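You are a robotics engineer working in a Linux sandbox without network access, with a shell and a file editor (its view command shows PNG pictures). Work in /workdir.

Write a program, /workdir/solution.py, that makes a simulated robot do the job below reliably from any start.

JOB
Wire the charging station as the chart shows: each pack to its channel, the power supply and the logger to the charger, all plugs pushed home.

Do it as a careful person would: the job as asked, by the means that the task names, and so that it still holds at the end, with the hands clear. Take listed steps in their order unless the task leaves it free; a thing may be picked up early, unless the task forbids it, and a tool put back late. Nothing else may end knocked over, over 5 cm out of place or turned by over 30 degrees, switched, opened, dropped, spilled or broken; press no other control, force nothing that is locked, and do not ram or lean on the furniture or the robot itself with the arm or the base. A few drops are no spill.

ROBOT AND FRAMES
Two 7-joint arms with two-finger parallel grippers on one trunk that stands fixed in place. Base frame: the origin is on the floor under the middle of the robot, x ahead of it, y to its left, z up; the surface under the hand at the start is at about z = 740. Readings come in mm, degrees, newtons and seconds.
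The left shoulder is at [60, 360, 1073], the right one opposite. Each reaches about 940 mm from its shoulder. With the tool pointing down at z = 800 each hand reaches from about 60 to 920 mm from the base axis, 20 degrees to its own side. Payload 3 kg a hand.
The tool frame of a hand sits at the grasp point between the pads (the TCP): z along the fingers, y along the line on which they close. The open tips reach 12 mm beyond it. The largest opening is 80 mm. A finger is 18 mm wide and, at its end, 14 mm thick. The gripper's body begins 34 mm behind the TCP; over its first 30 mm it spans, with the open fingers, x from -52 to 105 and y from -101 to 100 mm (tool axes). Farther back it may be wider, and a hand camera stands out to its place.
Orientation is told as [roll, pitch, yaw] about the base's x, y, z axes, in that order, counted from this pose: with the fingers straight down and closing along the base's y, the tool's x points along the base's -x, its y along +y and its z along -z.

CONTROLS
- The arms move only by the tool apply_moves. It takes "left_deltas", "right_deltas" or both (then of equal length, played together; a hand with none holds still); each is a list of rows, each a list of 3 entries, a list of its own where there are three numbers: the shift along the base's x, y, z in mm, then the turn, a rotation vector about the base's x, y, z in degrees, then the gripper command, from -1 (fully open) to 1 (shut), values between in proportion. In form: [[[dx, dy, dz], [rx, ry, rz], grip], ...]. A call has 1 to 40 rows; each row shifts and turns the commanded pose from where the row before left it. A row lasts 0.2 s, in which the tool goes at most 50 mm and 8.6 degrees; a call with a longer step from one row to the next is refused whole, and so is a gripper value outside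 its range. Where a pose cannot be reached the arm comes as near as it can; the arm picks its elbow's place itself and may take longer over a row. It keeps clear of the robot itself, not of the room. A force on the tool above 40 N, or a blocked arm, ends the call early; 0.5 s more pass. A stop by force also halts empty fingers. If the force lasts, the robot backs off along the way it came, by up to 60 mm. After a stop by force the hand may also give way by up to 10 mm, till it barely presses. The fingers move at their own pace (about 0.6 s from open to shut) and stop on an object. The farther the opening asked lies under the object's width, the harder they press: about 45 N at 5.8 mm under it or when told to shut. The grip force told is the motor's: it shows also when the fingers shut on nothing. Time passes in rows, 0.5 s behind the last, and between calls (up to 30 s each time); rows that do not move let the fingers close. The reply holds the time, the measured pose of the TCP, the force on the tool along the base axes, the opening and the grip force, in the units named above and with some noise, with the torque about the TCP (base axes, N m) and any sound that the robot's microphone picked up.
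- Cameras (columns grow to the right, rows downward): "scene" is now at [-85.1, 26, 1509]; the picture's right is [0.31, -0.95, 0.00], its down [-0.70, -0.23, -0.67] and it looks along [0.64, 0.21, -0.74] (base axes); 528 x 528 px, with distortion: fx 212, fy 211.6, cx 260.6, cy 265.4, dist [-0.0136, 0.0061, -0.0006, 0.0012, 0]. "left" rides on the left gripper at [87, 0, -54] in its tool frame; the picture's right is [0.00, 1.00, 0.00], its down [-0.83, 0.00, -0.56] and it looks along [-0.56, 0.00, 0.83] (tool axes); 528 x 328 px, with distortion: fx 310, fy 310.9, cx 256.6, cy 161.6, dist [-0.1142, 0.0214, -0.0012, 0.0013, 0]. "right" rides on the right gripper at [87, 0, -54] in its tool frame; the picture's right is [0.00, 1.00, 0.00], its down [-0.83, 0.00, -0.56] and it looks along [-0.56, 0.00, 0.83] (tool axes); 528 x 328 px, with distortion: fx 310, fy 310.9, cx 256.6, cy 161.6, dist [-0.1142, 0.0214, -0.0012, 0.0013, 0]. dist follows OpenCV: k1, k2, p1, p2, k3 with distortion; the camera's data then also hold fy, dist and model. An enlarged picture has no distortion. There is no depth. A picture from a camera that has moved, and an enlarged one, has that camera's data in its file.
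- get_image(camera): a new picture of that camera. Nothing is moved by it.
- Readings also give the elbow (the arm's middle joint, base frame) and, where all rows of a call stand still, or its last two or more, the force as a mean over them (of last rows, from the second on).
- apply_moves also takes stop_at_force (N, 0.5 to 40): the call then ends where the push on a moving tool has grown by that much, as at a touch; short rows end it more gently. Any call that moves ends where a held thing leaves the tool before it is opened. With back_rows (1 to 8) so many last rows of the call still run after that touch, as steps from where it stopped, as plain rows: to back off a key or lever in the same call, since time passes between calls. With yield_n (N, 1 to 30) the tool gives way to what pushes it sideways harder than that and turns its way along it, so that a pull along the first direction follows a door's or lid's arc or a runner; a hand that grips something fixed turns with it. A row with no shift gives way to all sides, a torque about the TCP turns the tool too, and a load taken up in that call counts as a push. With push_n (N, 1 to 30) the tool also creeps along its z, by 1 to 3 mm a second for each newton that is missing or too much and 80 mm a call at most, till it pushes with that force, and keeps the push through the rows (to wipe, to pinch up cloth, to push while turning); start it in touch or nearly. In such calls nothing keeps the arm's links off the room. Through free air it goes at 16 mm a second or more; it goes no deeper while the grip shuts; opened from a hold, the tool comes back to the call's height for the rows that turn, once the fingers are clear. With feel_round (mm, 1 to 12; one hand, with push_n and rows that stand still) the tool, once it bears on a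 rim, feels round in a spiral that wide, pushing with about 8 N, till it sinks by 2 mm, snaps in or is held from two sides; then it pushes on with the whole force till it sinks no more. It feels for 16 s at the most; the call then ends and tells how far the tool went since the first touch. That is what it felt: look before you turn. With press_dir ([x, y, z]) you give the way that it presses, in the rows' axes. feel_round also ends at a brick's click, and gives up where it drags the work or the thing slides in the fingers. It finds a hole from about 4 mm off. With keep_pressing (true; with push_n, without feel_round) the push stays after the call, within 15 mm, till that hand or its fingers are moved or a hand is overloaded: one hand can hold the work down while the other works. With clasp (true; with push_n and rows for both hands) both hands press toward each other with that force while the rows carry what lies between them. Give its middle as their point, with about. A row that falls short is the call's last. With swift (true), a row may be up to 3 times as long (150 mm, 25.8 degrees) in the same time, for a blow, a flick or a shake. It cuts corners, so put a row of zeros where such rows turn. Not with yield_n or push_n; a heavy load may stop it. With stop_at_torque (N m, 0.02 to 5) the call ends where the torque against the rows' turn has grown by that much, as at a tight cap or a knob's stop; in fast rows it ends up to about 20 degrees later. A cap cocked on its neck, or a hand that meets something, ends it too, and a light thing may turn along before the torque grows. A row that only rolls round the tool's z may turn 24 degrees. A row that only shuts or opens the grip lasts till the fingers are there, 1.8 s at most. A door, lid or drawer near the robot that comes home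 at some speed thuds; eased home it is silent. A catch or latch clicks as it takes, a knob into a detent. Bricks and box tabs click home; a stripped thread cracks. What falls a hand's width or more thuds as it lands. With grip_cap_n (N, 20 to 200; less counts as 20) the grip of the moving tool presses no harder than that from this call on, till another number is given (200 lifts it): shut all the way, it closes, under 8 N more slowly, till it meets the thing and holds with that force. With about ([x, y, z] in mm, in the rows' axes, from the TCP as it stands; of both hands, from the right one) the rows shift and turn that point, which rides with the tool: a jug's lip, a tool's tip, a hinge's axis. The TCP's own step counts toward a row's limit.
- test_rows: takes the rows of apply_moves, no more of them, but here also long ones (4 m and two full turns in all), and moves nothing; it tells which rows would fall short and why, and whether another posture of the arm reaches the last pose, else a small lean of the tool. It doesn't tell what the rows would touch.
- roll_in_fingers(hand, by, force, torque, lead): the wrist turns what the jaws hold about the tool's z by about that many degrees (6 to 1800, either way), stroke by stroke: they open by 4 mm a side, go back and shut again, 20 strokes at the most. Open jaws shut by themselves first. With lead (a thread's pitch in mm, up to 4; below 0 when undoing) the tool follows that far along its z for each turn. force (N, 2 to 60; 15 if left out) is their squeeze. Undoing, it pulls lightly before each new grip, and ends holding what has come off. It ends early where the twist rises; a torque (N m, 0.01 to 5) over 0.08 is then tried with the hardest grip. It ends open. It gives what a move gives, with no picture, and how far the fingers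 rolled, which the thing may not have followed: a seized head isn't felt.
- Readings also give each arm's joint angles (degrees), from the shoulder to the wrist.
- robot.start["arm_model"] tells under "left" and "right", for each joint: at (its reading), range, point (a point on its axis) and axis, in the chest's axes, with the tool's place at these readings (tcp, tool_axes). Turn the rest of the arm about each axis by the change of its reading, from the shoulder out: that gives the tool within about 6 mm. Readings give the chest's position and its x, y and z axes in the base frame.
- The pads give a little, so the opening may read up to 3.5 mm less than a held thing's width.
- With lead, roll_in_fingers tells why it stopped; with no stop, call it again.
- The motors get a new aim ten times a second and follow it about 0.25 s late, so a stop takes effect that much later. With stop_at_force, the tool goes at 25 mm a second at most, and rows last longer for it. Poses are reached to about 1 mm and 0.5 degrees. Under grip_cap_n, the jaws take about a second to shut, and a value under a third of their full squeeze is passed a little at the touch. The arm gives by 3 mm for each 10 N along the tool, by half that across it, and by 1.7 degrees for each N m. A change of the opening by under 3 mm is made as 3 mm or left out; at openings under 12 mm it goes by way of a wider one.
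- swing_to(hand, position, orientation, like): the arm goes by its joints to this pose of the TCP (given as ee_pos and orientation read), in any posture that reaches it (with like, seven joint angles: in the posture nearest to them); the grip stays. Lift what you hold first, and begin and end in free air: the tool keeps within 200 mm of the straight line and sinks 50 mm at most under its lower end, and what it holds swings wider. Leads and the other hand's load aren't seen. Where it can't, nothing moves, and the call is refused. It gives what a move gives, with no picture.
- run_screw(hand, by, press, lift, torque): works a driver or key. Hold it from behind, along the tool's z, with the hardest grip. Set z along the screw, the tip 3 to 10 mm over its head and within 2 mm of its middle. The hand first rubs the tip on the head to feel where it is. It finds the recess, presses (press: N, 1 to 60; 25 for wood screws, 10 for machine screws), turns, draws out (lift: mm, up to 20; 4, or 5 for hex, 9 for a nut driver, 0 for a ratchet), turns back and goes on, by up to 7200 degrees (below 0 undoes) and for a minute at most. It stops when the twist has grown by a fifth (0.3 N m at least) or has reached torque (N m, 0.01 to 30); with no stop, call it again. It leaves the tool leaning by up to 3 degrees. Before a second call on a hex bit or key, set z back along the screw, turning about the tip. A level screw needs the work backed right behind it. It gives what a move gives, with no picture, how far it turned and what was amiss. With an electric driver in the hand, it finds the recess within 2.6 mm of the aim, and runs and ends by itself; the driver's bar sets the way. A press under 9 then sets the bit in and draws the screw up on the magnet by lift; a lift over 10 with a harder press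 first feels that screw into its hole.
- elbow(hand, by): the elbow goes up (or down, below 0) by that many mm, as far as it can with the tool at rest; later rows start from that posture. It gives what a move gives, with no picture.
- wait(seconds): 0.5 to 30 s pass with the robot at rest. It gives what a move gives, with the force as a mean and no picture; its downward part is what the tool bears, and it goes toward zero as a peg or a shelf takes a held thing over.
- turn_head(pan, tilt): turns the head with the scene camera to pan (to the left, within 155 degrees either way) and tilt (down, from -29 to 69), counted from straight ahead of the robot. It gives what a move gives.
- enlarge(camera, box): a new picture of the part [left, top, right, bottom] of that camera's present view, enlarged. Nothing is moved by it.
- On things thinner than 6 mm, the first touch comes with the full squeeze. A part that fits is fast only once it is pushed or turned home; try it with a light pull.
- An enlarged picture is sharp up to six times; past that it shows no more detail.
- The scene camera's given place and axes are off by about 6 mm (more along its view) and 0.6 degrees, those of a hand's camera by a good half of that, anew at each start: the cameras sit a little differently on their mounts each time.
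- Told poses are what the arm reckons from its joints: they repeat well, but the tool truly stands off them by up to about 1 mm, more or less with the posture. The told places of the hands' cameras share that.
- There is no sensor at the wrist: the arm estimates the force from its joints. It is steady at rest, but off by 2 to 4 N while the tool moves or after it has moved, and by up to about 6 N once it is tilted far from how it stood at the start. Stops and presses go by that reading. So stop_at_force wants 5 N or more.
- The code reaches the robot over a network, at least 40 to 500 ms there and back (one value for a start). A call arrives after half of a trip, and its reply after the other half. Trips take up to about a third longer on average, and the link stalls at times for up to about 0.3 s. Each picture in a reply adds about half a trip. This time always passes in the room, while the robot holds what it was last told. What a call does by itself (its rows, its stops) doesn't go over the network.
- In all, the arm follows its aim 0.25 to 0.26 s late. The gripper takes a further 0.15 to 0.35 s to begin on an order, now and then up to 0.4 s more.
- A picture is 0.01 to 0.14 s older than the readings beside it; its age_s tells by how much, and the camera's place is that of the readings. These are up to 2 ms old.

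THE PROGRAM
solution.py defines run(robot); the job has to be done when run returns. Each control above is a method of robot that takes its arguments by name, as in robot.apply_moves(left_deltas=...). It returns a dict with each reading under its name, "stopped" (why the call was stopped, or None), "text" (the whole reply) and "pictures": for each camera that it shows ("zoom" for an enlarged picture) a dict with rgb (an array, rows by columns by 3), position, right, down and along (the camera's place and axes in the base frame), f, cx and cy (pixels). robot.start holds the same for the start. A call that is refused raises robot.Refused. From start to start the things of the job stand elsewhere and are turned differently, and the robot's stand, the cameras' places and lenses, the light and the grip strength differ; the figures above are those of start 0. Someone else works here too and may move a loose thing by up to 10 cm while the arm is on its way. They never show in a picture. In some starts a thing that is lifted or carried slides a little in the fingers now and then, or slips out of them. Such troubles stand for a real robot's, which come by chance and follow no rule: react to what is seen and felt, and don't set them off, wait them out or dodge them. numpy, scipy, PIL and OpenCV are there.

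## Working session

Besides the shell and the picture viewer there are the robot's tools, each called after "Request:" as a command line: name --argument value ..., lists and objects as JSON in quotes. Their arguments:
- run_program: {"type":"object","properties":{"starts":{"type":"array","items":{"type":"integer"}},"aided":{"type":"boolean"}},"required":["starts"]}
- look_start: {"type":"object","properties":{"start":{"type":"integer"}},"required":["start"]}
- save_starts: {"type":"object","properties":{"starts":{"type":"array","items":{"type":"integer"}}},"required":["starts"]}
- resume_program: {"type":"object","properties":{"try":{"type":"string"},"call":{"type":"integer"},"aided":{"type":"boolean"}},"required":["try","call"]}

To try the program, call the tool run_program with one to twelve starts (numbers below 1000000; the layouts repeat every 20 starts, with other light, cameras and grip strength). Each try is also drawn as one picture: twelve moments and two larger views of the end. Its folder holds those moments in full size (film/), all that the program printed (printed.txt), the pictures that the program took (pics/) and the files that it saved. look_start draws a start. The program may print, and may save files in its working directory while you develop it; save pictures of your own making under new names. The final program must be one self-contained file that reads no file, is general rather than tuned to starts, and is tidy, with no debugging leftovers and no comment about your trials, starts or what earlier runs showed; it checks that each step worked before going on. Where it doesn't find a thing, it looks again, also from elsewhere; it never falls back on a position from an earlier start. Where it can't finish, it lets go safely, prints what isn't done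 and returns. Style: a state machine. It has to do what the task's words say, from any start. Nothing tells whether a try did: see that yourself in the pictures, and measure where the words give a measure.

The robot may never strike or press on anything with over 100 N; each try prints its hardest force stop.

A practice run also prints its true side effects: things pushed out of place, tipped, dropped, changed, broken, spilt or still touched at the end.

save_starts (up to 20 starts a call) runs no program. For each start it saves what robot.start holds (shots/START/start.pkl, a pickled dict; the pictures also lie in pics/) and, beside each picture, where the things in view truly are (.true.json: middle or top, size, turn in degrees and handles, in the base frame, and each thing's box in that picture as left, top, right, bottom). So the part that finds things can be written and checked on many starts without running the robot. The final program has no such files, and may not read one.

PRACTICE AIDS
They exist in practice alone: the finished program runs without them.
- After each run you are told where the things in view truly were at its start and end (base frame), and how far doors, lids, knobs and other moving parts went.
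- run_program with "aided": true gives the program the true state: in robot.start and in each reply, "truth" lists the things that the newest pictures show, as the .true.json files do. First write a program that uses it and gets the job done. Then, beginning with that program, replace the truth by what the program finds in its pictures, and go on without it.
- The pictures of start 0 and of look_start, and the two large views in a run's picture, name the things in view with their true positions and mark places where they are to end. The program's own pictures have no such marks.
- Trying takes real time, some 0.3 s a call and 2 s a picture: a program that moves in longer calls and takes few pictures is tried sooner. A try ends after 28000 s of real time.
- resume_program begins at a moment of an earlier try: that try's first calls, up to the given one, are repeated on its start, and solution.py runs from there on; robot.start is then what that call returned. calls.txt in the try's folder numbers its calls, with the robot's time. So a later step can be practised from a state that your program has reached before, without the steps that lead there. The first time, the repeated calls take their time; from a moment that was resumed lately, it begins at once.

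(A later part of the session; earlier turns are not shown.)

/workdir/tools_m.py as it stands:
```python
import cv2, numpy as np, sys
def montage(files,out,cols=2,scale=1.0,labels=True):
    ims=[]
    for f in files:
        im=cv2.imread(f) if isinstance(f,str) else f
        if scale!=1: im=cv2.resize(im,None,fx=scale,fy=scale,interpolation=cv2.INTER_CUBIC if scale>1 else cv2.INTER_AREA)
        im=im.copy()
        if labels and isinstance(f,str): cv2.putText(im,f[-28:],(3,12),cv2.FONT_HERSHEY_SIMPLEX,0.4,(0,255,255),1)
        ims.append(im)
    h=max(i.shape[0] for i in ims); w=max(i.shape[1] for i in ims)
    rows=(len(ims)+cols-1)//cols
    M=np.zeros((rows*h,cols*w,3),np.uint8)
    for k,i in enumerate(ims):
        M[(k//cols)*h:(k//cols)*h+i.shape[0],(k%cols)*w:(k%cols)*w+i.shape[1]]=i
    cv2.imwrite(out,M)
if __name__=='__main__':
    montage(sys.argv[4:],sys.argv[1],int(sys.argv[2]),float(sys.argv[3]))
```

View /workdir/tmp/a.png

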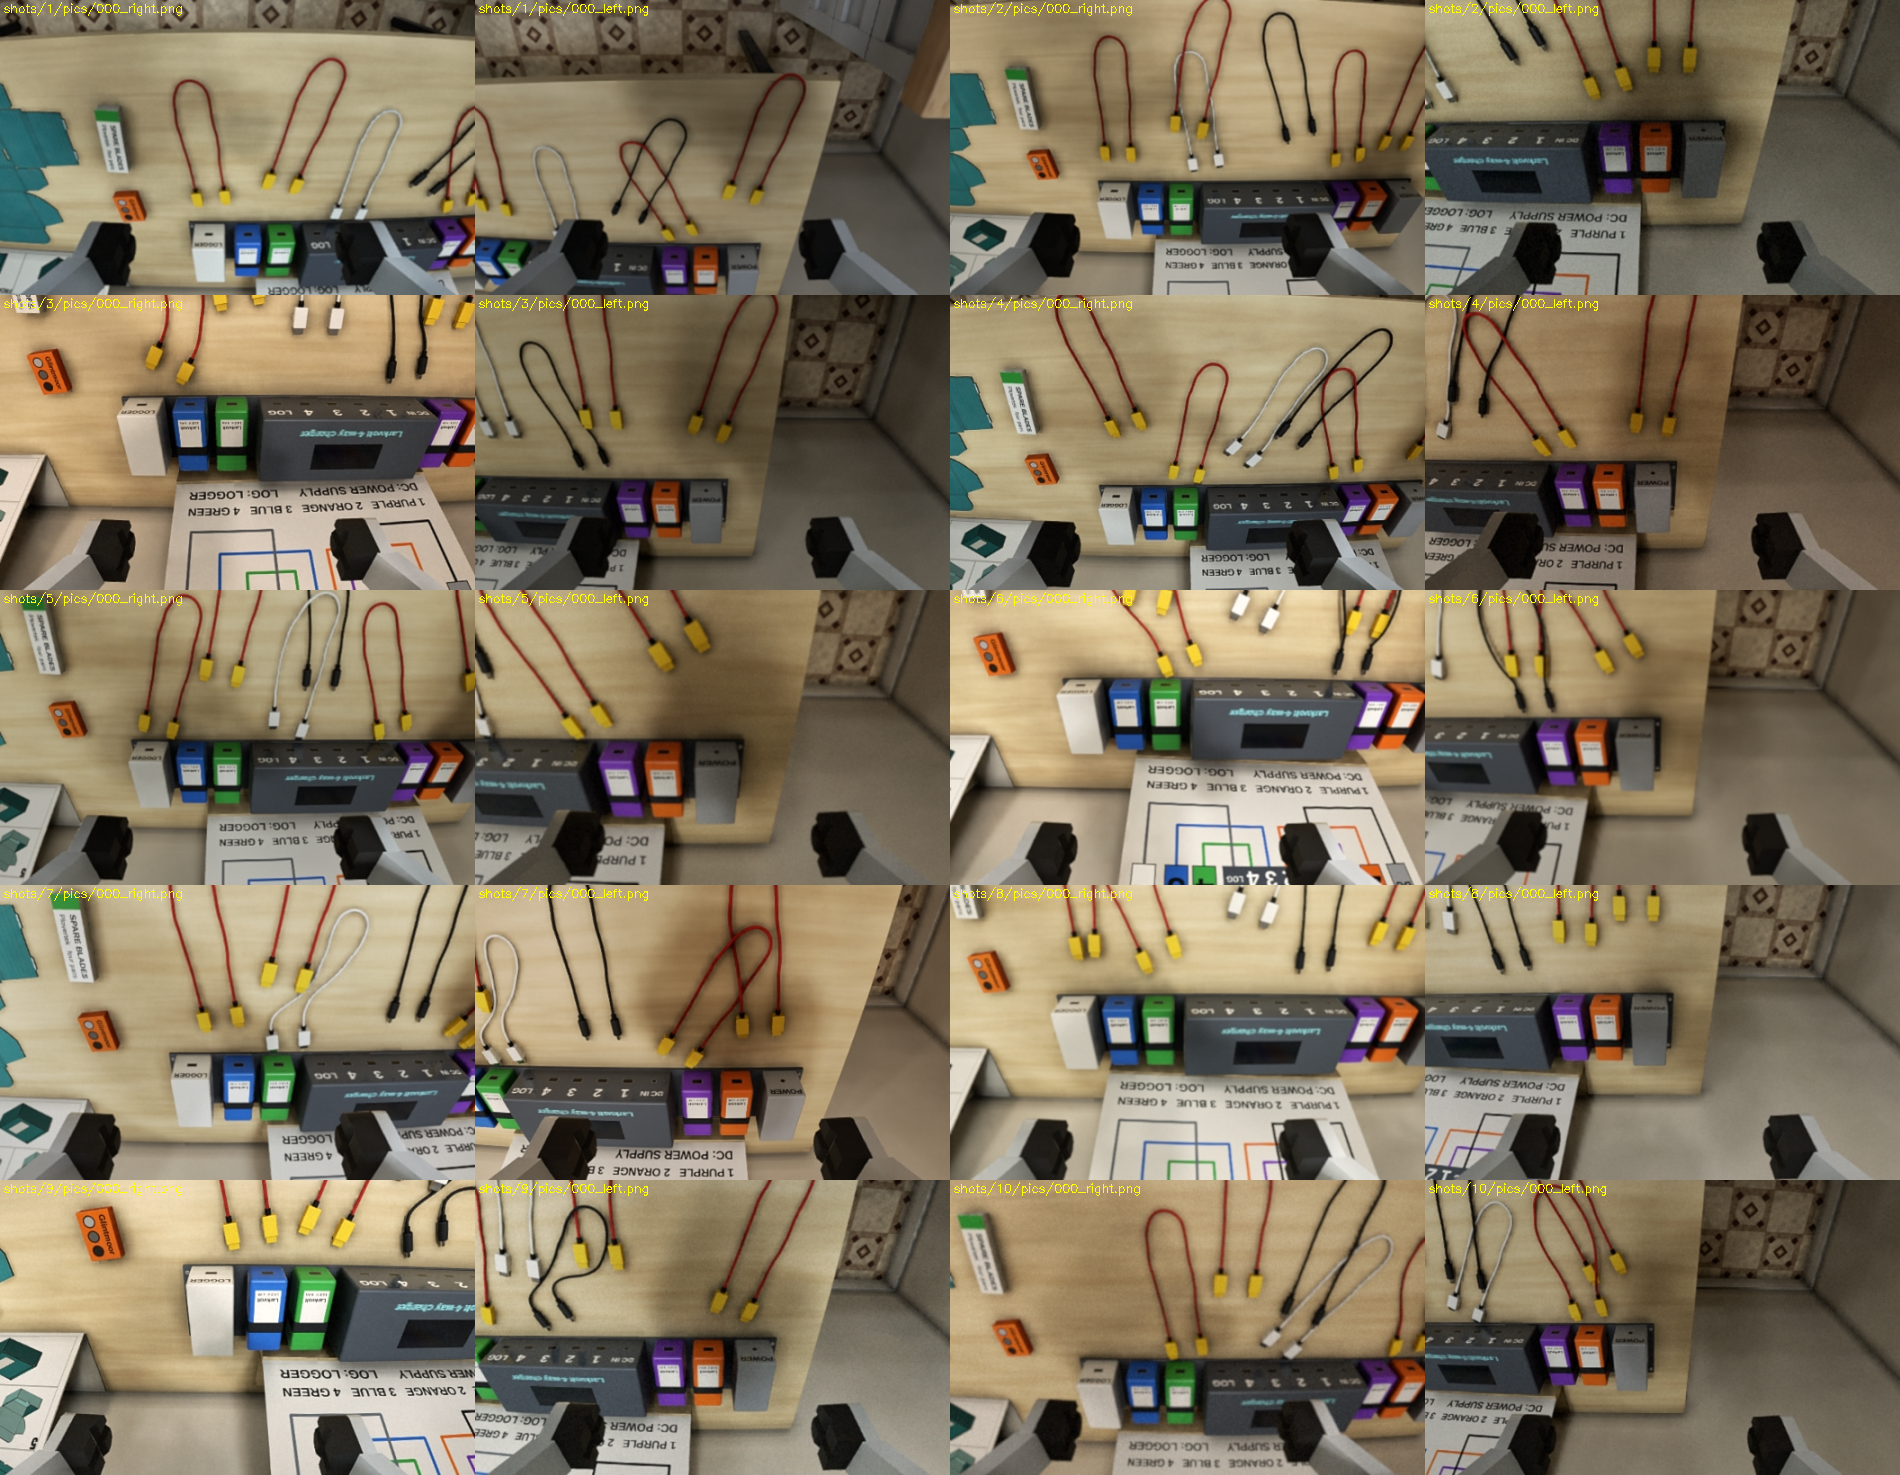

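View /workdir/tmp/b.png

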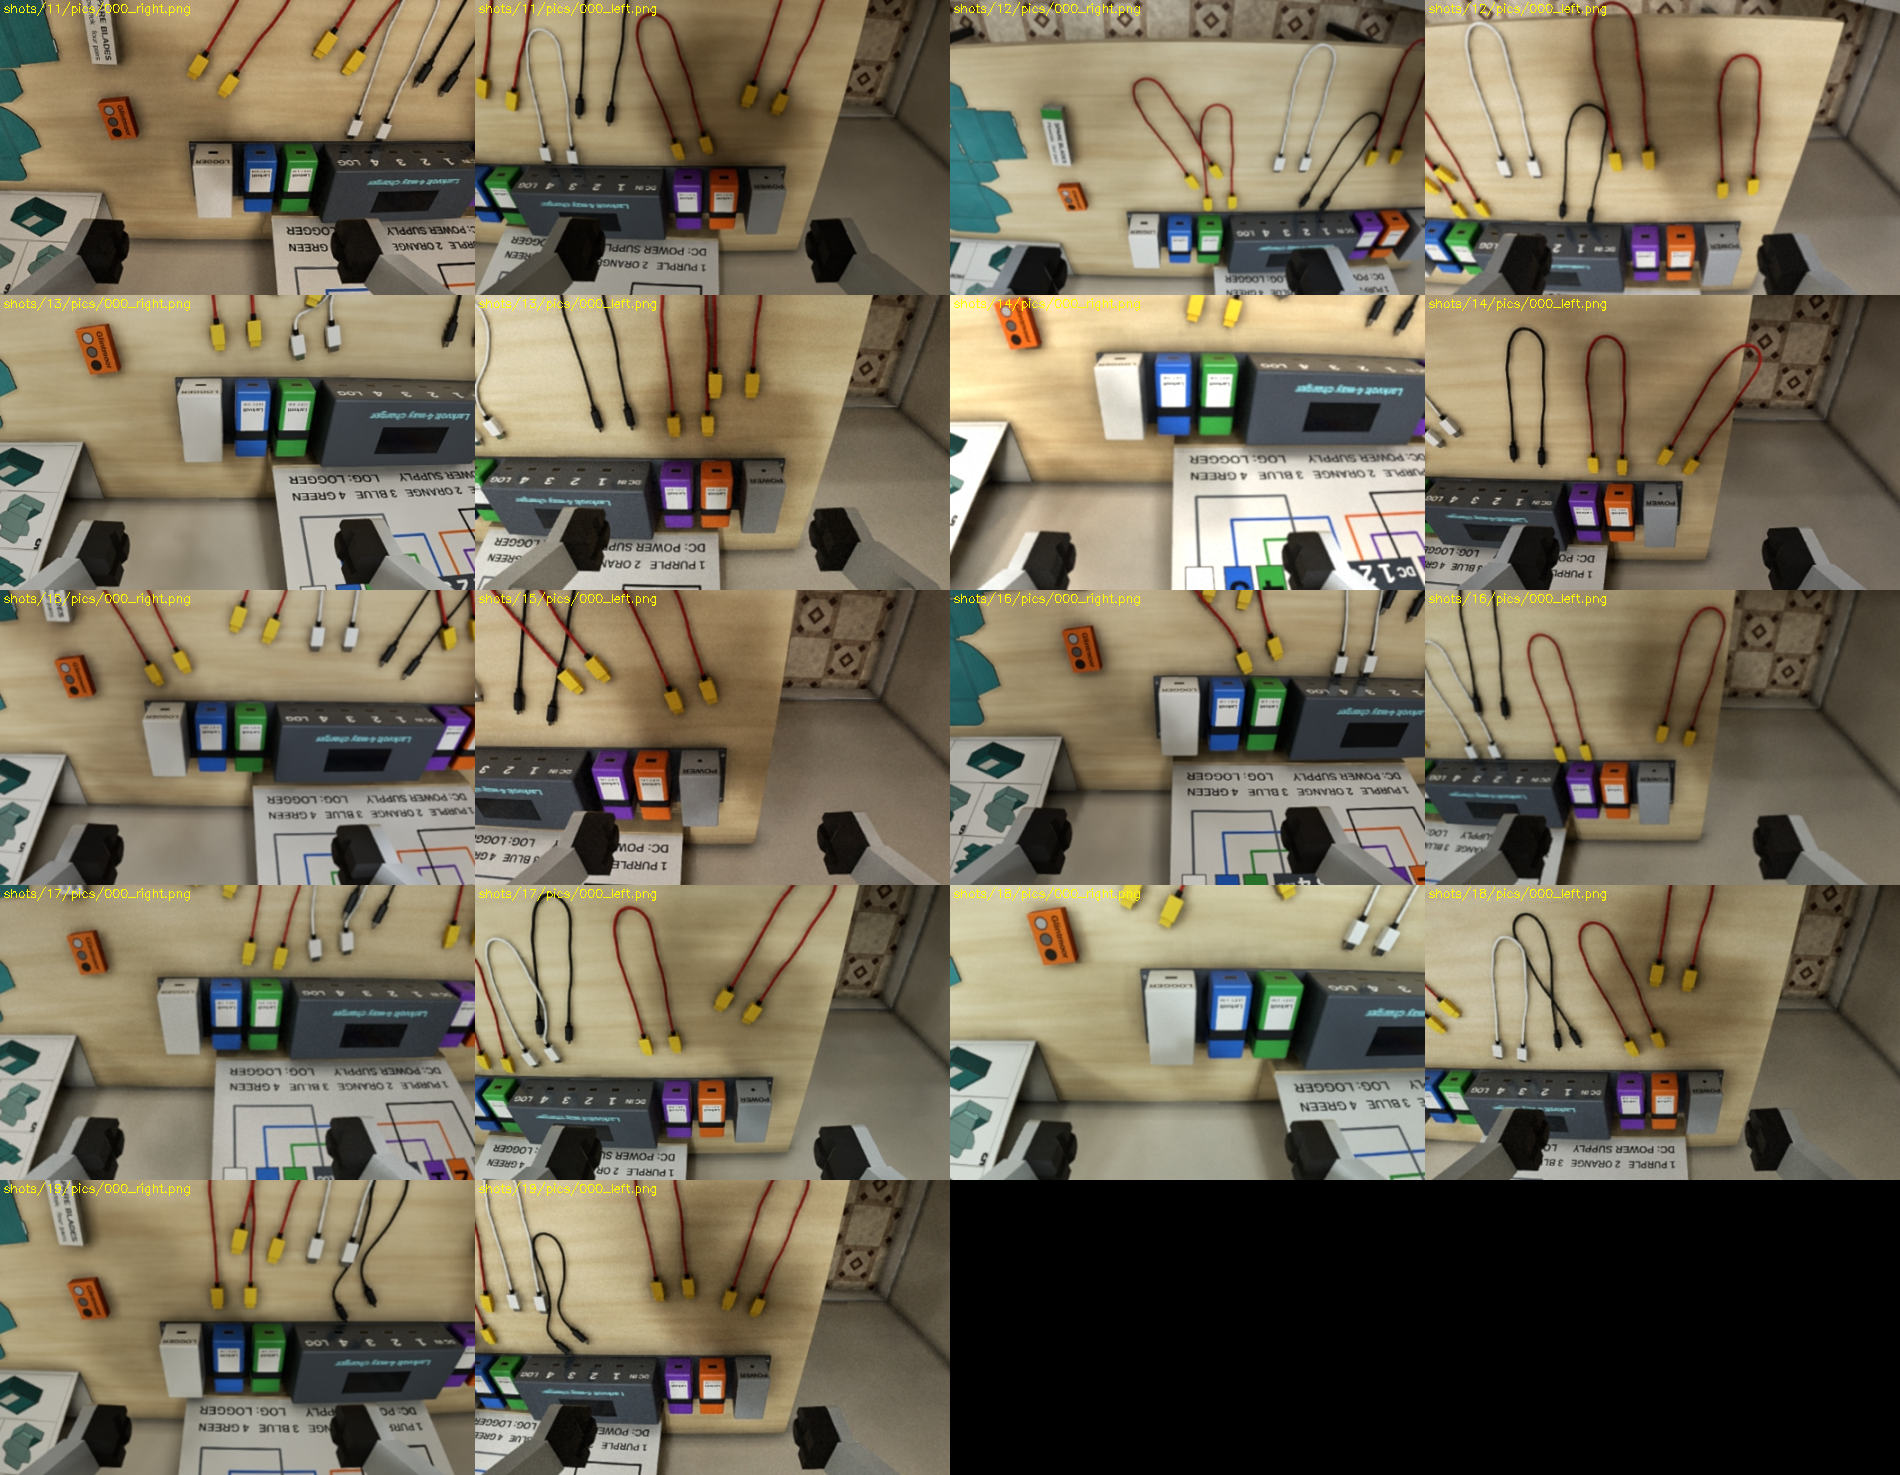

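```bash
cd /workdir; cat > solution.py <<'E'
import numpy as np, pickle, time
from scipy.spatial.transform import Rotation as Rot
R0=np.diag([-1.,1,-1])
def ori(o): return Rot.from_euler('xyz',o,degrees=True).as_matrix()@R0
class A:
    def __init__(s,robot): s.r=robot; s.last=robot.start; s.log=[]
    def pose(s,h): return np.array(s.last[h+'_ee_pos']),ori(s.last[h+'_orientation'])
    def go(s,h,p,o=(0,0,0),g=-1,step=40,**kw):
        p0,Ra=s.pose(h); d=np.array(p,float)-p0
        rv=Rot.from_matrix(ori(o)@Ra.T).as_rotvec(degrees=True)
        n=int(max(1,np.ceil(np.linalg.norm(d)/step),np.ceil(np.linalg.norm(rv)/7)))
        rows=[[(d/n).tolist(),(rv/n).tolist(),g]]*n
        t=time.time()
        s.last=s.r.apply_moves(**{h+'_deltas':rows},**kw)
        print('go',h,p,o,'->',s.last[h+'_ee_pos'],s.last[h+'_orientation'],s.last['stopped'],list(s.last.get('pictures',{}).keys()),round(time.time()-t,1))
        return s.last
    def keep(s,name,r):
        s.log.append((name,r))
def run(robot):
    a=A(robot)
    print([m for m in dir(robot) if not m.startswith('_')])
    r=a.go('left',(450,620,1050)); print(r['text']); print(r.keys())
    r=a.go('right',(520,-200,1050))
    r=robot.get_image(camera='scene'); print(r['text']); print(r.keys()); a.keep('scene',r)
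    r=robot.enlarge(camera='scene',box=[250,150,370,270]); print(r['text']); print({k:v for k,v in r['pictures']['zoom'].items() if k!='rgb'},r['pictures']['zoom']['rgb'].shape); a.keep('chart',r)
    for y in (-70,30,130,230):
        a.go('right',(700,y,830),(0,-15,0))
        r=robot.get_image(camera='right'); a.keep('r%d'%y,r)
        r=robot.enlarge(camera='right',box=[164,60,364,260]); a.keep('rz%d'%y,r)
    a.go('right',(520,-200,1050))
    for y in (480,380,280):
        a.go('left',(700,y,830),(0,-15,0))
        r=robot.get_image(camera='left'); a.keep('l%d'%y,r)
        r=robot.enlarge(camera='left',box=[164,60,364,260]); a.keep('lz%d'%y,r)
    a.go('left',(450,620,1050))
    pickle.dump(a.log,open('log.pkl','wb'))
E
```

```text
(no output)
```

Request:
run_program --starts '[0]' --aided true

```text
start 0: the program ran to its end; ended at 26 s after 27 calls; force stops 0; side effects: none; picture: runs/002_start0/film.png
truly, at the start (base frame, mm): black power lead middle [603.0, 141.0, 743.0]; black power plug middle [709.0, 198.0, 746.0], turned -67.0 degrees; black power plug middle [728.0, 154.0, 746.0], turned -67.0 degrees; red charging lead middle [580.0, 466.0, 743.0]; yellow charging plug middle [687.0, 526.0, 746.0], turned -72.0 degrees; yellow charging plug middle [702.0, 480.0, 746.0], turned -72.0 degrees; red charging lead middle [608.0, 318.0, 743.0]; yellow charging plug middle [690.0, 409.0, 746.0], turned -53.0 degrees; yellow charging plug middle [719.0, 371.0, 746.0], turned -53.0 degrees; red charging lead middle [532.0, 33.0, 743.0]; yellow charging plug middle [655.0, 35.0, 746.0], turned -99.0 degrees; yellow charging plug middle [646.0, -12.0, 746.0], turned -98.0 degrees; red charging lead middle [600.0, -62.0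, 743.0]; yellow charging plug middle [719.0, -33.0, 746.0], turned -88.0 degrees; yellow charging plug middle [721.0, -81.0, 746.0], turned -88.0 degrees; white data lead middle [569.0, 64.0, 744.0]
truly, at the end (base frame, mm): black power lead middle [603.0, 141.0, 743.0]; black power plug middle [709.0, 198.0, 746.0], turned -67.0 degrees; black power plug middle [728.0, 154.0, 746.0], turned -67.0 degrees; red charging lead middle [580.0, 466.0, 743.0]; red charging lead middle [608.0, 318.0, 743.0]; yellow charging plug middle [690.0, 409.0, 746.0], turned -53.0 degrees; yellow charging plug middle [719.0, 371.0, 746.0], turned -53.0 degrees; red charging lead middle [532.0, 33.0, 743.0]; yellow charging plug middle [655.0, 35.0, 746.0], turned -99.0 degrees; yellow charging plug middle [646.0, -12.0, 746.0], turned -98.0 degrees; red charging lead middle [600.0, -62.0, 743.0]; yellow charging plug middle [719.0, -33.0, 746.0], turned -88.0 degrees; yellow charging plug middle [721.0, -81.0, 746.0], turned -88.0 degrees; white data lead middle [569.0, 64.0, 744.0]; white data plug middle [675.0, 126.0, 746.0], turned -72.0 degrees; white data plug middle [692.0, 81.0, 746.0], turned -70.0 degrees
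[450.3, 618.7, 1049.7]
left_orientation: [0.1, 0.0, -0.1]
left_wrist_force: [0.7, -1.0, 0.3]
left_wrist_torque: [0.05, 0.1, -0.15]
left_width: 80.0
left_finger_force: 0.1
left_joint angles: [-23.8, -12.3, -9.4, 135.5, -2.4, 56.6, -31.7]
left_elbow: [65.9, 377.0, 1399.1]
right_ee_pos: [521.2, 5.1, 1036.6]
right_orientation: [0.0, 0.0, 0.0]
right_wrist_force: [1.1, 1.1, -0.6]
right_wrist_torque: [-0.17, 0.1, 0.02]
right_width: 80.0
right_finger_force: 0.1
right_joint angles: [33.8, 8.7, 4.7, 112.6, -0.8, 58.7, 38.9]
right_elbow: [164.0, -281.9, 1372.9]
left joints allow a turn about the tool's z of: [180.0, -150.0]
chest position: [-0.1, -0.0, 1073.0]
chest axes: [[1.0, 0.0, 0.0], [0.0, 1.0, 0.0], [0.0, 0.0, 1.0]]
head pan, tilt: [18.2, 47.6]
dict_keys(['stopped', 'text', 't', 'left_ee_pos', 'left_orientation', 'left_wrist_force', 'left_wrist_torque', 'left_width', 'left_finger_force', 'left_joint angles', 'left_elbow', 'right_ee_pos', 'right_orientation', 'right_wrist_force', 'right_wrist_torque', 'right_width', 'right_finger_force', 'right_joint angles', 'right_elbow', "left joints allow a turn about the tool's z of", 'chest position', 'chest axes', 'head pan, tilt', 'truth', 'pictures'])
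go right (520, -200, 1050) (0, 0, 0) -> [519.7, -199.8, 1050.1] [0.2, 0.0, 0.1] None [] 1.1
taken
dict_keys(['stopped', 'text', 'taken', 'truth', 'pictures'])
4.37 times; it has an f, cx and cy of its own
{'position': array([ -85. ,   26.1, 1509. ]), 'right': array([ 3.128e-01, -9.498e-01,  1.000e-04]), 'down': array([-0.7017, -0.2312, -0.6739]), 'along': array([ 0.6401,  0.2108, -0.7388]), 'f': 927.2, 'cx': 47.4, 'cy': 507.4, 'age_s': 0.049} (528, 528, 3)
go right (700, -70, 830) (0, -15, 0) -> [700.1, -70.0, 830.8] [-0.1, -14.8, -0.1] None [] 1.5
go right (700, 30, 830) (0, -15, 0) -> [699.6, 29.2, 829.5] [-0.1, -15.2, -0.2] None [] 1.0
go right (700, 130, 830) (0, -15, 0) -> [699.9, 129.8, 829.0] [-0.1, -15.0, 0.2] None [] 0.8
go right (700, 230, 830) (0, -15, 0) -> [699.4, 190.1, 831.2] [0.0, -15.1, 0.2] None [] 0.8
go right (520, -200, 1050) (0, 0, 0) -> [520.9, -199.0, 1048.8] [0.0, 0.0, -0.4] None [] 3.0
go left (700, 480, 830) (0, -15, 0) -> [699.5, 481.2, 829.5] [-0.3, -15.0, 0.3] None [] 2.3
go left (700, 380, 830) (0, -15, 0) -> [700.3, 381.6, 831.3] [0.2, -15.0, -0.1] None [] 0.8
go left (700, 280, 830) (0, -15, 0) -> [699.8, 278.7, 829.2] [0.2, -14.9, -0.1] None [] 1.1
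go left (450, 620, 1050) (0, 0, 0) -> [451.6, 618.6, 1050.0] [-0.1, -0.3, 0.3] None [] 2.0
```

```bash
cd /workdir; ls runs/002_start0 runs/002_start0/pics | head -70; cat runs/002_start0/calls.txt | head -12; head -5 runs/002_start0/printed.txt
```

```text
runs/002_start0:
calls.txt
film
film.png
log.pkl
pics
printed.txt
solution.py

runs/002_start0/pics:
000_left.json
000_left.png
000_right.json
000_right.png
000_scene.json
000_scene.png
003_scene.json
003_scene.png
004_zoom.json
004_zoom.png
006_right.json
006_right.png
007_zoom.json
007_zoom.png
009_right.json
009_right.png
010_zoom.json
010_zoom.png
013_right.json
013_right.png
014_zoom.json
014_zoom.png
016_right.json
016_right.png
017_zoom.json
017_zoom.png
021_left.json
021_left.png
022_zoom.json
022_zoom.png
024_left.json
024_left.png
025_zoom.json
025_zoom.png
028_left.json
028_left.png
029_zoom.json
029_zoom.png
1 2.2 s apply_moves
2 4.0 s apply_moves
3 4.1 s get_image
4 4.2 s enlarge
5 6.5 s apply_moves
6 6.6 s get_image
7 6.8 s enlarge
8 8.0 s apply_moves
9 8.1 s get_image
10 8.3 s enlarge
11 9.6 s apply_moves
12 9.7 s get_image
['Refused', 'start']
go left (450, 620, 1050) (0, 0, 0) -> [450.3, 618.7, 1049.7] [0.1, 0.0, -0.1] None [] 1.2
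t: 2.2
left_ee_pos: [450.3, 618.7, 1049.7]
left_orientation: [0.1, 0.0, -0.1]
```

```bash
cd /workdir; P=runs/002_start0/pics; python3 tools_m.py tmp/a.png 2 1.6 $P/004_zoom.png $P/003_scene.png;  python3 tools_m.py tmp/b.png 4 0.9 $P/006_right.png $P/009_right.png $P/013_right.png $P/016_right.png $P/007_zoom.png $P/010_zoom.png $P/014_zoom.png $P/017_zoom.png $P/021_left.png $P/024_left.png $P/028_left.png $P/028_left.png $P/022_zoom.png $P/025_zoom.png $P/029_zoom.png; cat $P/007_zoom.json
```

```text
{"position": [601.6, -71.1, 860.3], "right": [0.0015, 1.0, -0.001], "down": [0.6544, -0.0002, 0.7561], "along": [0.7561, -0.0018, -0.6544], "f": 497.9, "cx": 251.7, "cy": 166.5, "age_s": 0.053}
```

View /workdir/tmp/a.png

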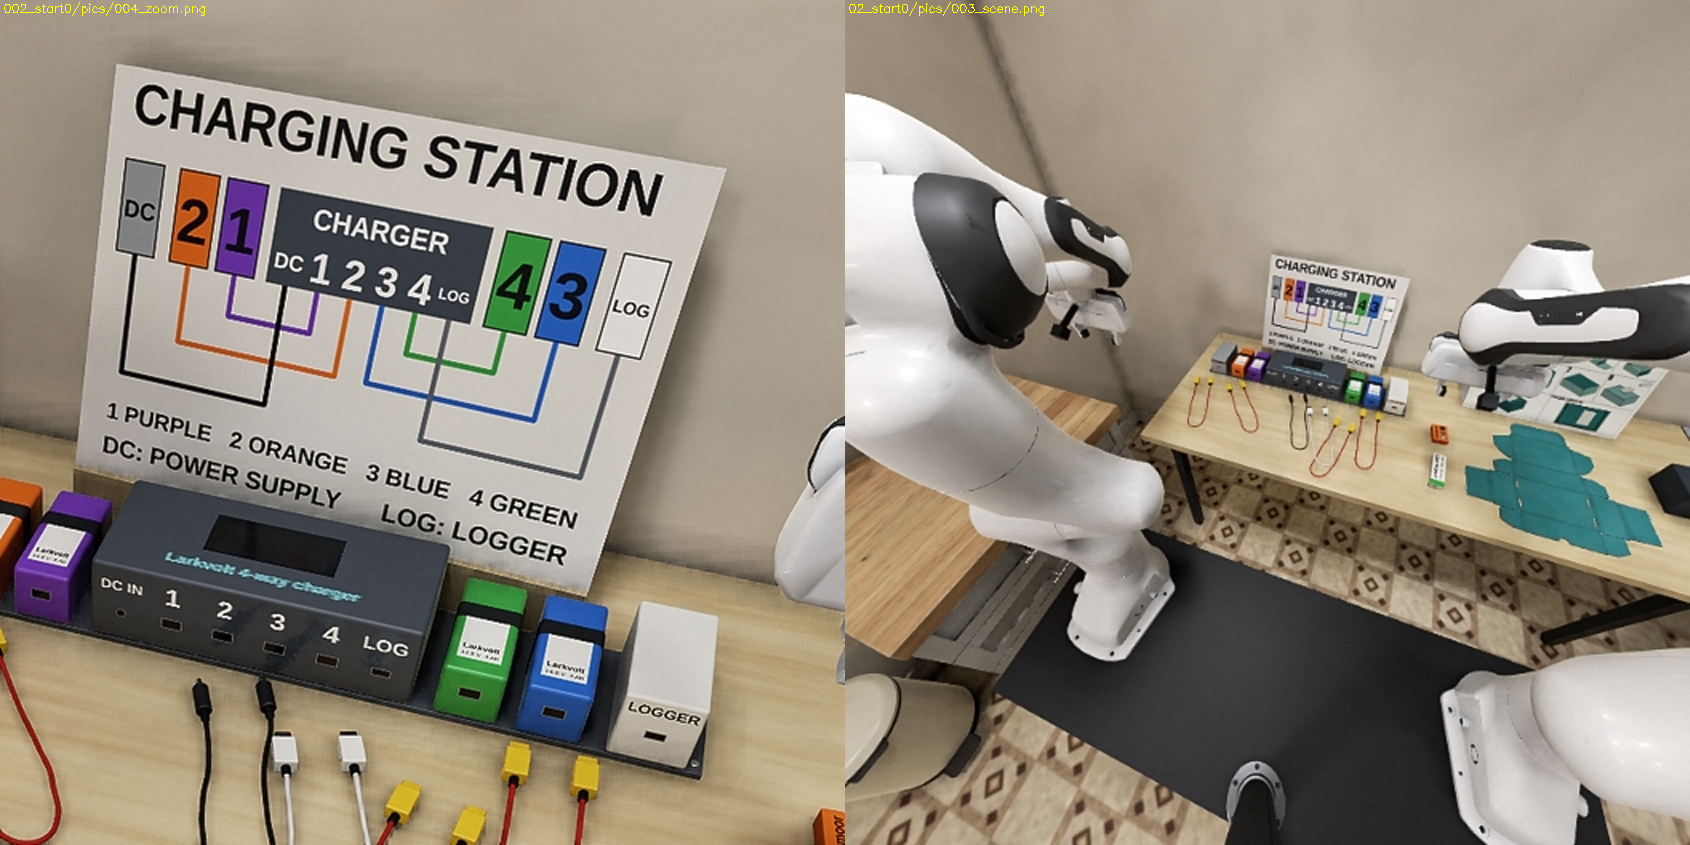

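View /workdir/tmp/b.png

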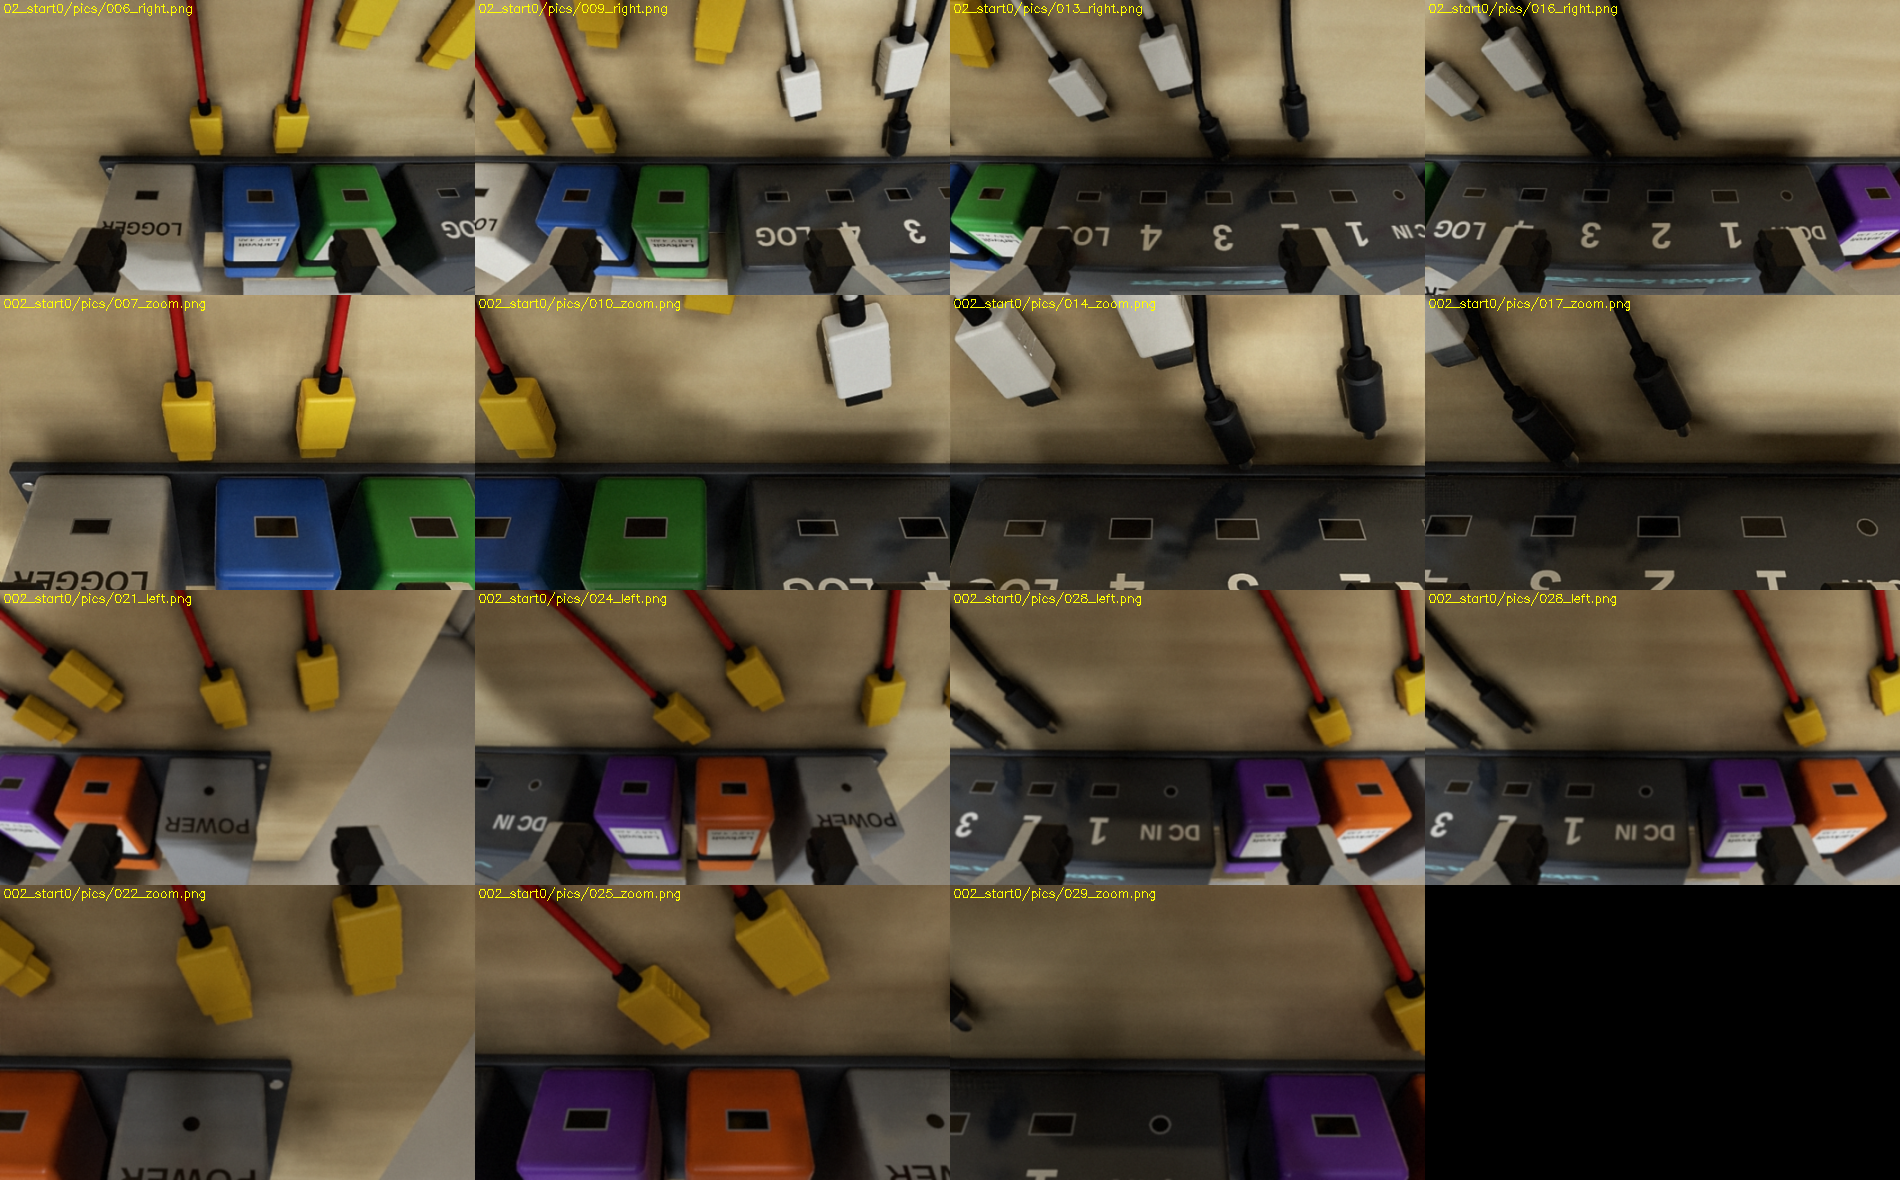

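```bash
cd /workdir; cat > solution.py <<'E'
import numpy as np, pickle, time
from scipy.spatial.transform import Rotation as Rot
R0=np.diag([-1.,1,-1])
def ori(o): return Rot.from_euler('xyz',o,degrees=True).as_matrix()@R0
class A:
    def __init__(s,robot):
        s.r=robot; s.last=robot.start; s.log=[]
        s.cmd={h:s.pose(h) for h in ('left','right')}
    def pose(s,h): return np.array(s.last[h+'_ee_pos']),ori(s.last[h+'_orientation'])
    def go(s,h,p,o=(0,0,0),g=-1,step=40,hold=0,**kw):
        p0,Ra=s.cmd[h]; d=np.array(p,float)-p0
        rv=Rot.from_matrix(ori(o)@Ra.T).as_rotvec(degrees=True)
        n=int(max(1,np.ceil(np.linalg.norm(d)/step),np.ceil(np.linalg.norm(rv)/7)))
        rows=[[(d/n).tolist(),(rv/n).tolist(),g]]*n+[[[0,0,0],[0,0,0],g]]*hold
        t=time.time()
        s.last=s.r.apply_moves(**{h+'_deltas':rows},**kw)
        s.cmd[h]=(np.array(p,float),ori(o))
        print('go',h,p,o,'->',s.last[h+'_ee_pos'],s.last[h+'_orientation'],s.last[h+'_width'],s.last[h+'_wrist_force'],s.last['stopped'],round(time.time()-t,1))
        return s.last
    def keep(s,name,r):
        s.log.append((name,r,s.last))
    def zoom(s,name,h,P,z=6):
        r=s.r.get_image(camera=h); c=r['pictures'][h]; s.keep(name+'_full',r)
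        d=np.array(P)-c['position']; u=c['cx']+c['f']*(d@c['right'])/(d@c['along']); v=c['cy']+c['f']*(d@c['down'])/(d@c['along'])
        w,hh=264/z,164/z
        u=np.clip(u,w,528-w); v=np.clip(v,hh,328-hh)
        r=s.r.enlarge(camera=h,box=[int(u-w),int(v-hh),int(u+w),int(v+hh)]); s.keep(name,r); print(r['text'],r['pictures']['zoom']['rgb'].shape)
def run(robot):
    a=A(robot)
    a.go('left',(450,620,1050))
    a.go('left',(450,620,1050)); a.go('left',(450,620,1050),hold=5)
    for k in range(4): a.go('left',(450,620+0.3*(k+1),1050))
    for k in range(4): a.go('left',(450,621.2-0.3*(k+1),1050))
    a.go('right',(700,-33,850),(0,34,0),hold=3); a.zoom('ytop','right',(719,-33,746),4)
    a.go('right',(675,81,850),(0,34,0),hold=3); a.zoom('wtop','right',(692,81,746),4)
    a.go('right',(690,154,850),(0,34,0),hold=3); a.zoom('btop','right',(728,154,746),4)
    a.go('right',(600,-20,850),(0,0,0),hold=3)
    a.go('right',(655,0,790),(0,0,90),hold=3); a.zoom('yside','right',(655,35,746),4)
    a.go('right',(675,90,790),(0,0,90),hold=3); a.zoom('wside','right',(675,126,746),4);a.zoom('bside','right',(709,198,746),4)
    a.go('right',(600,0,900),(0,0,0),hold=3)
    for y in (-70,30,130):
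        a.go('right',(700,y,800),(0,-20,0),hold=3); a.zoom('sock%d'%y,'right',(760,y,762),3)
    a.go('right',(600,0,900),(0,0,0),hold=3)
    for g in (-1,0,0.5,0.7,1):
        a.go('right',(550,0,900),(0,0,0),g=g,hold=6)
        r=robot.enlarge(camera='right',box=[164,203,364,328]); a.keep('fing%s'%g,r)
        r=robot.get_image(camera='right'); a.keep('fingf%s'%g,r)
    a.go('right',(550,0,900),(0,0,0),g=0.5,hold=6)
    a.go('left',(550,380,960),(0,-56,-90),hold=3)
    r=robot.get_image(camera='left'); a.keep('hand1',r)
    a.zoom('hand1z','left',(550,0,930),2.5)
    a.go('right',(550,0,900),(0,0,-90),g=0.5,hold=6)
    a.zoom('hand2z','left',(550,0,930),2.0)
    pickle.dump(a.log,open('log.pkl','wb'))
E
```

```text
(no output)
```

Request:
run_program --starts '[0]' --aided true

```text
start 0: the program ran to its end; ended at 64 s after 63 calls; force stops 0; side effects: none; picture: runs/003_start0/film.png
truly, at the start (base frame, mm): black power lead middle [603.0, 141.0, 743.0]; black power plug middle [709.0, 198.0, 746.0], turned -67.0 degrees; black power plug middle [728.0, 154.0, 746.0], turned -67.0 degrees; red charging lead middle [580.0, 466.0, 743.0]; yellow charging plug middle [687.0, 526.0, 746.0], turned -72.0 degrees; yellow charging plug middle [702.0, 480.0, 746.0], turned -72.0 degrees; red charging lead middle [608.0, 318.0, 743.0]; yellow charging plug middle [690.0, 409.0, 746.0], turned -53.0 degrees; yellow charging plug middle [719.0, 371.0, 746.0], turned -53.0 degrees; red charging lead middle [532.0, 33.0, 743.0]; yellow charging plug middle [655.0, 35.0, 746.0], turned -99.0 degrees; yellow charging plug middle [646.0, -12.0, 746.0], turned -98.0 degrees; red charging lead middle [600.0, -62.0, 743.0]; yellow charging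 plug middle [719.0, -33.0, 746.0], turned -88.0 degrees; yellow charging plug middle [721.0, -81.0, 746.0], turned -88.0 degrees; white data lead middle [569.0, 64.0, 744.0]
truly, at the end (base frame, mm): black power lead middle [603.0, 141.0, 743.0]; black power plug middle [709.0, 198.0, 746.0], turned -67.0 degrees; black power plug middle [728.0, 154.0, 746.0], turned -67.0 degrees; red charging lead middle [580.0, 466.0, 743.0]; red charging lead middle [608.0, 318.0, 743.0]; red charging lead middle [532.0, 33.0, 743.0]; yellow charging plug middle [655.0, 35.0, 746.0], turned -99.0 degrees; yellow charging plug middle [646.0, -12.0, 746.0], turned -98.0 degrees; red charging lead middle [600.0, -62.0, 743.0]; yellow charging plug middle [719.0, -33.0, 746.0], turned -88.0 degrees; yellow charging plug middle [721.0, -81.0, 746.0], turned -88.0 degrees; white data lead middle [569.0, 64.0, 744.0]; white data plug middle [675.0, 126.0, 746.0], turned -72.0 degrees; white data plug middle [692.0, 81.0, 746.0], turned -70.0 degrees; blade packet middle [565.0, -255.0, 748.0], turned -4.0 degrees; filter packet middle [705.0, -260.0, 748.0], turned 5.0 degrees
1] [-0.2, 30.2, 0.1] 80.0 [0.3, -0.4, 0.5] None 0.8
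3.60 times; it has an f, cx and cy of its own (328, 528, 3)
go right (690, 154, 850) (0, 34, 0) -> [677.8, -22.6, 869.9] [-0.2, 30.3, 0.1] 80.0 [0.2, -1.0, 1.3] None 0.7
3.28 times; it has an f, cx and cy of its own (328, 528, 3)
go right (600, -20, 850) (0, 0, 0) -> [587.8, -196.3, 870.0] [0.2, -3.7, -0.1] 80.0 [1.2, 2.0, -1.1] None 2.2
go right (655, 0, 790) (0, 0, 90) -> [642.6, -177.0, 810.1] [0.2, -3.5, 89.9] 80.0 [-0.4, 1.4, 0.7] None 2.9
3.71 times; it has an f, cx and cy of its own (328, 528, 3)
go right (675, 90, 790) (0, 0, 90) -> [662.4, -86.1, 810.2] [0.2, -3.5, 89.9] 80.0 [0.5, 2.6, -0.8] None 1.1
3.71 times; it has an f, cx and cy of its own (328, 528, 3)
3.65 times; it has an f, cx and cy of its own (328, 528, 3)
go right (600, 0, 900) (0, 0, 0) -> [586.6, -176.3, 920.7] [0.1, -3.4, 0.1] 80.0 [0.4, 2.3, -0.1] None 2.6
go right (700, -70, 800) (0, -20, 0) -> [686.9, -246.8, 820.4] [-0.1, -23.7, 0.0] 80.0 [1.2, 3.0, 0.9] None 2.0
2.59 times; it has an f, cx and cy of its own (328, 528, 3)
go right (700, 30, 800) (0, -20, 0) -> [686.8, -146.4, 820.6] [-0.1, -23.7, 0.0] 80.0 [-0.7, 3.1, 0.3] None 1.4
2.59 times; it has an f, cx and cy of its own (328, 528, 3)
go right (700, 130, 800) (0, -20, 0) -> [687.0, -46.5, 820.6] [-0.1, -23.7, 0.0] 80.0 [2.2, 2.6, 0.8] None 1.2
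2.59 times; it has an f, cx and cy of its own (328, 528, 3)
go right (600, 0, 900) (0, 0, 0) -> [586.8, -176.7, 920.1] [-0.2, -4.0, 0.2] 80.0 [1.9, 0.9, -2.1] None 1.8
go right (550, 0, 900) (0, 0, 0) -> [537.4, -176.4, 920.7] [0.1, -3.6, 0.1] 80.0 [0.5, 2.9, 1.0] None 1.3
go right (550, 0, 900) (0, 0, 0) -> [537.4, -176.4, 920.7] [0.1, -3.6, 0.1] 40.0 [0.5, 2.9, 0.8] None 1.8
go right (550, 0, 900) (0, 0, 0) -> [537.4, -176.4, 920.7] [0.1, -3.6, 0.1] 20.0 [0.6, 3.0, 0.8] None 1.5
go right (550, 0, 900) (0, 0, 0) -> [537.4, -176.4, 920.7] [0.1, -3.6, 0.1] 12.0 [0.6, 2.9, 0.8] None 1.3
go right (550, 0, 900) (0, 0, 0) -> [537.4, -176.4, 920.7] [0.1, -3.6, 0.1] 0.0 [0.5, 2.8, 0.9] None 1.4
go right (550, 0, 900) (0, 0, 0) -> [537.4, -176.4, 920.7] [0.1, -3.6, 0.1] 20.0 [0.4, 2.8, 0.7] None 1.6
go left (550, 380, 960) (0, -56, -90) -> [550.7, 380.1, 959.9] [0.0, -56.2, -89.8] 80.0 [1.4, 0.1, -0.7] None 2.5
2.45 times; it has an f, cx and cy of its own (328, 528, 3)
go right (550, 0, 900) (0, 0, -90) -> [537.1, -176.5, 920.6] [0.0, -3.8, -90.0] 20.0 [0.9, 1.5, -1.0] None 3.2
1.94 times; it has an f, cx and cy of its own (328, 528, 3)
```

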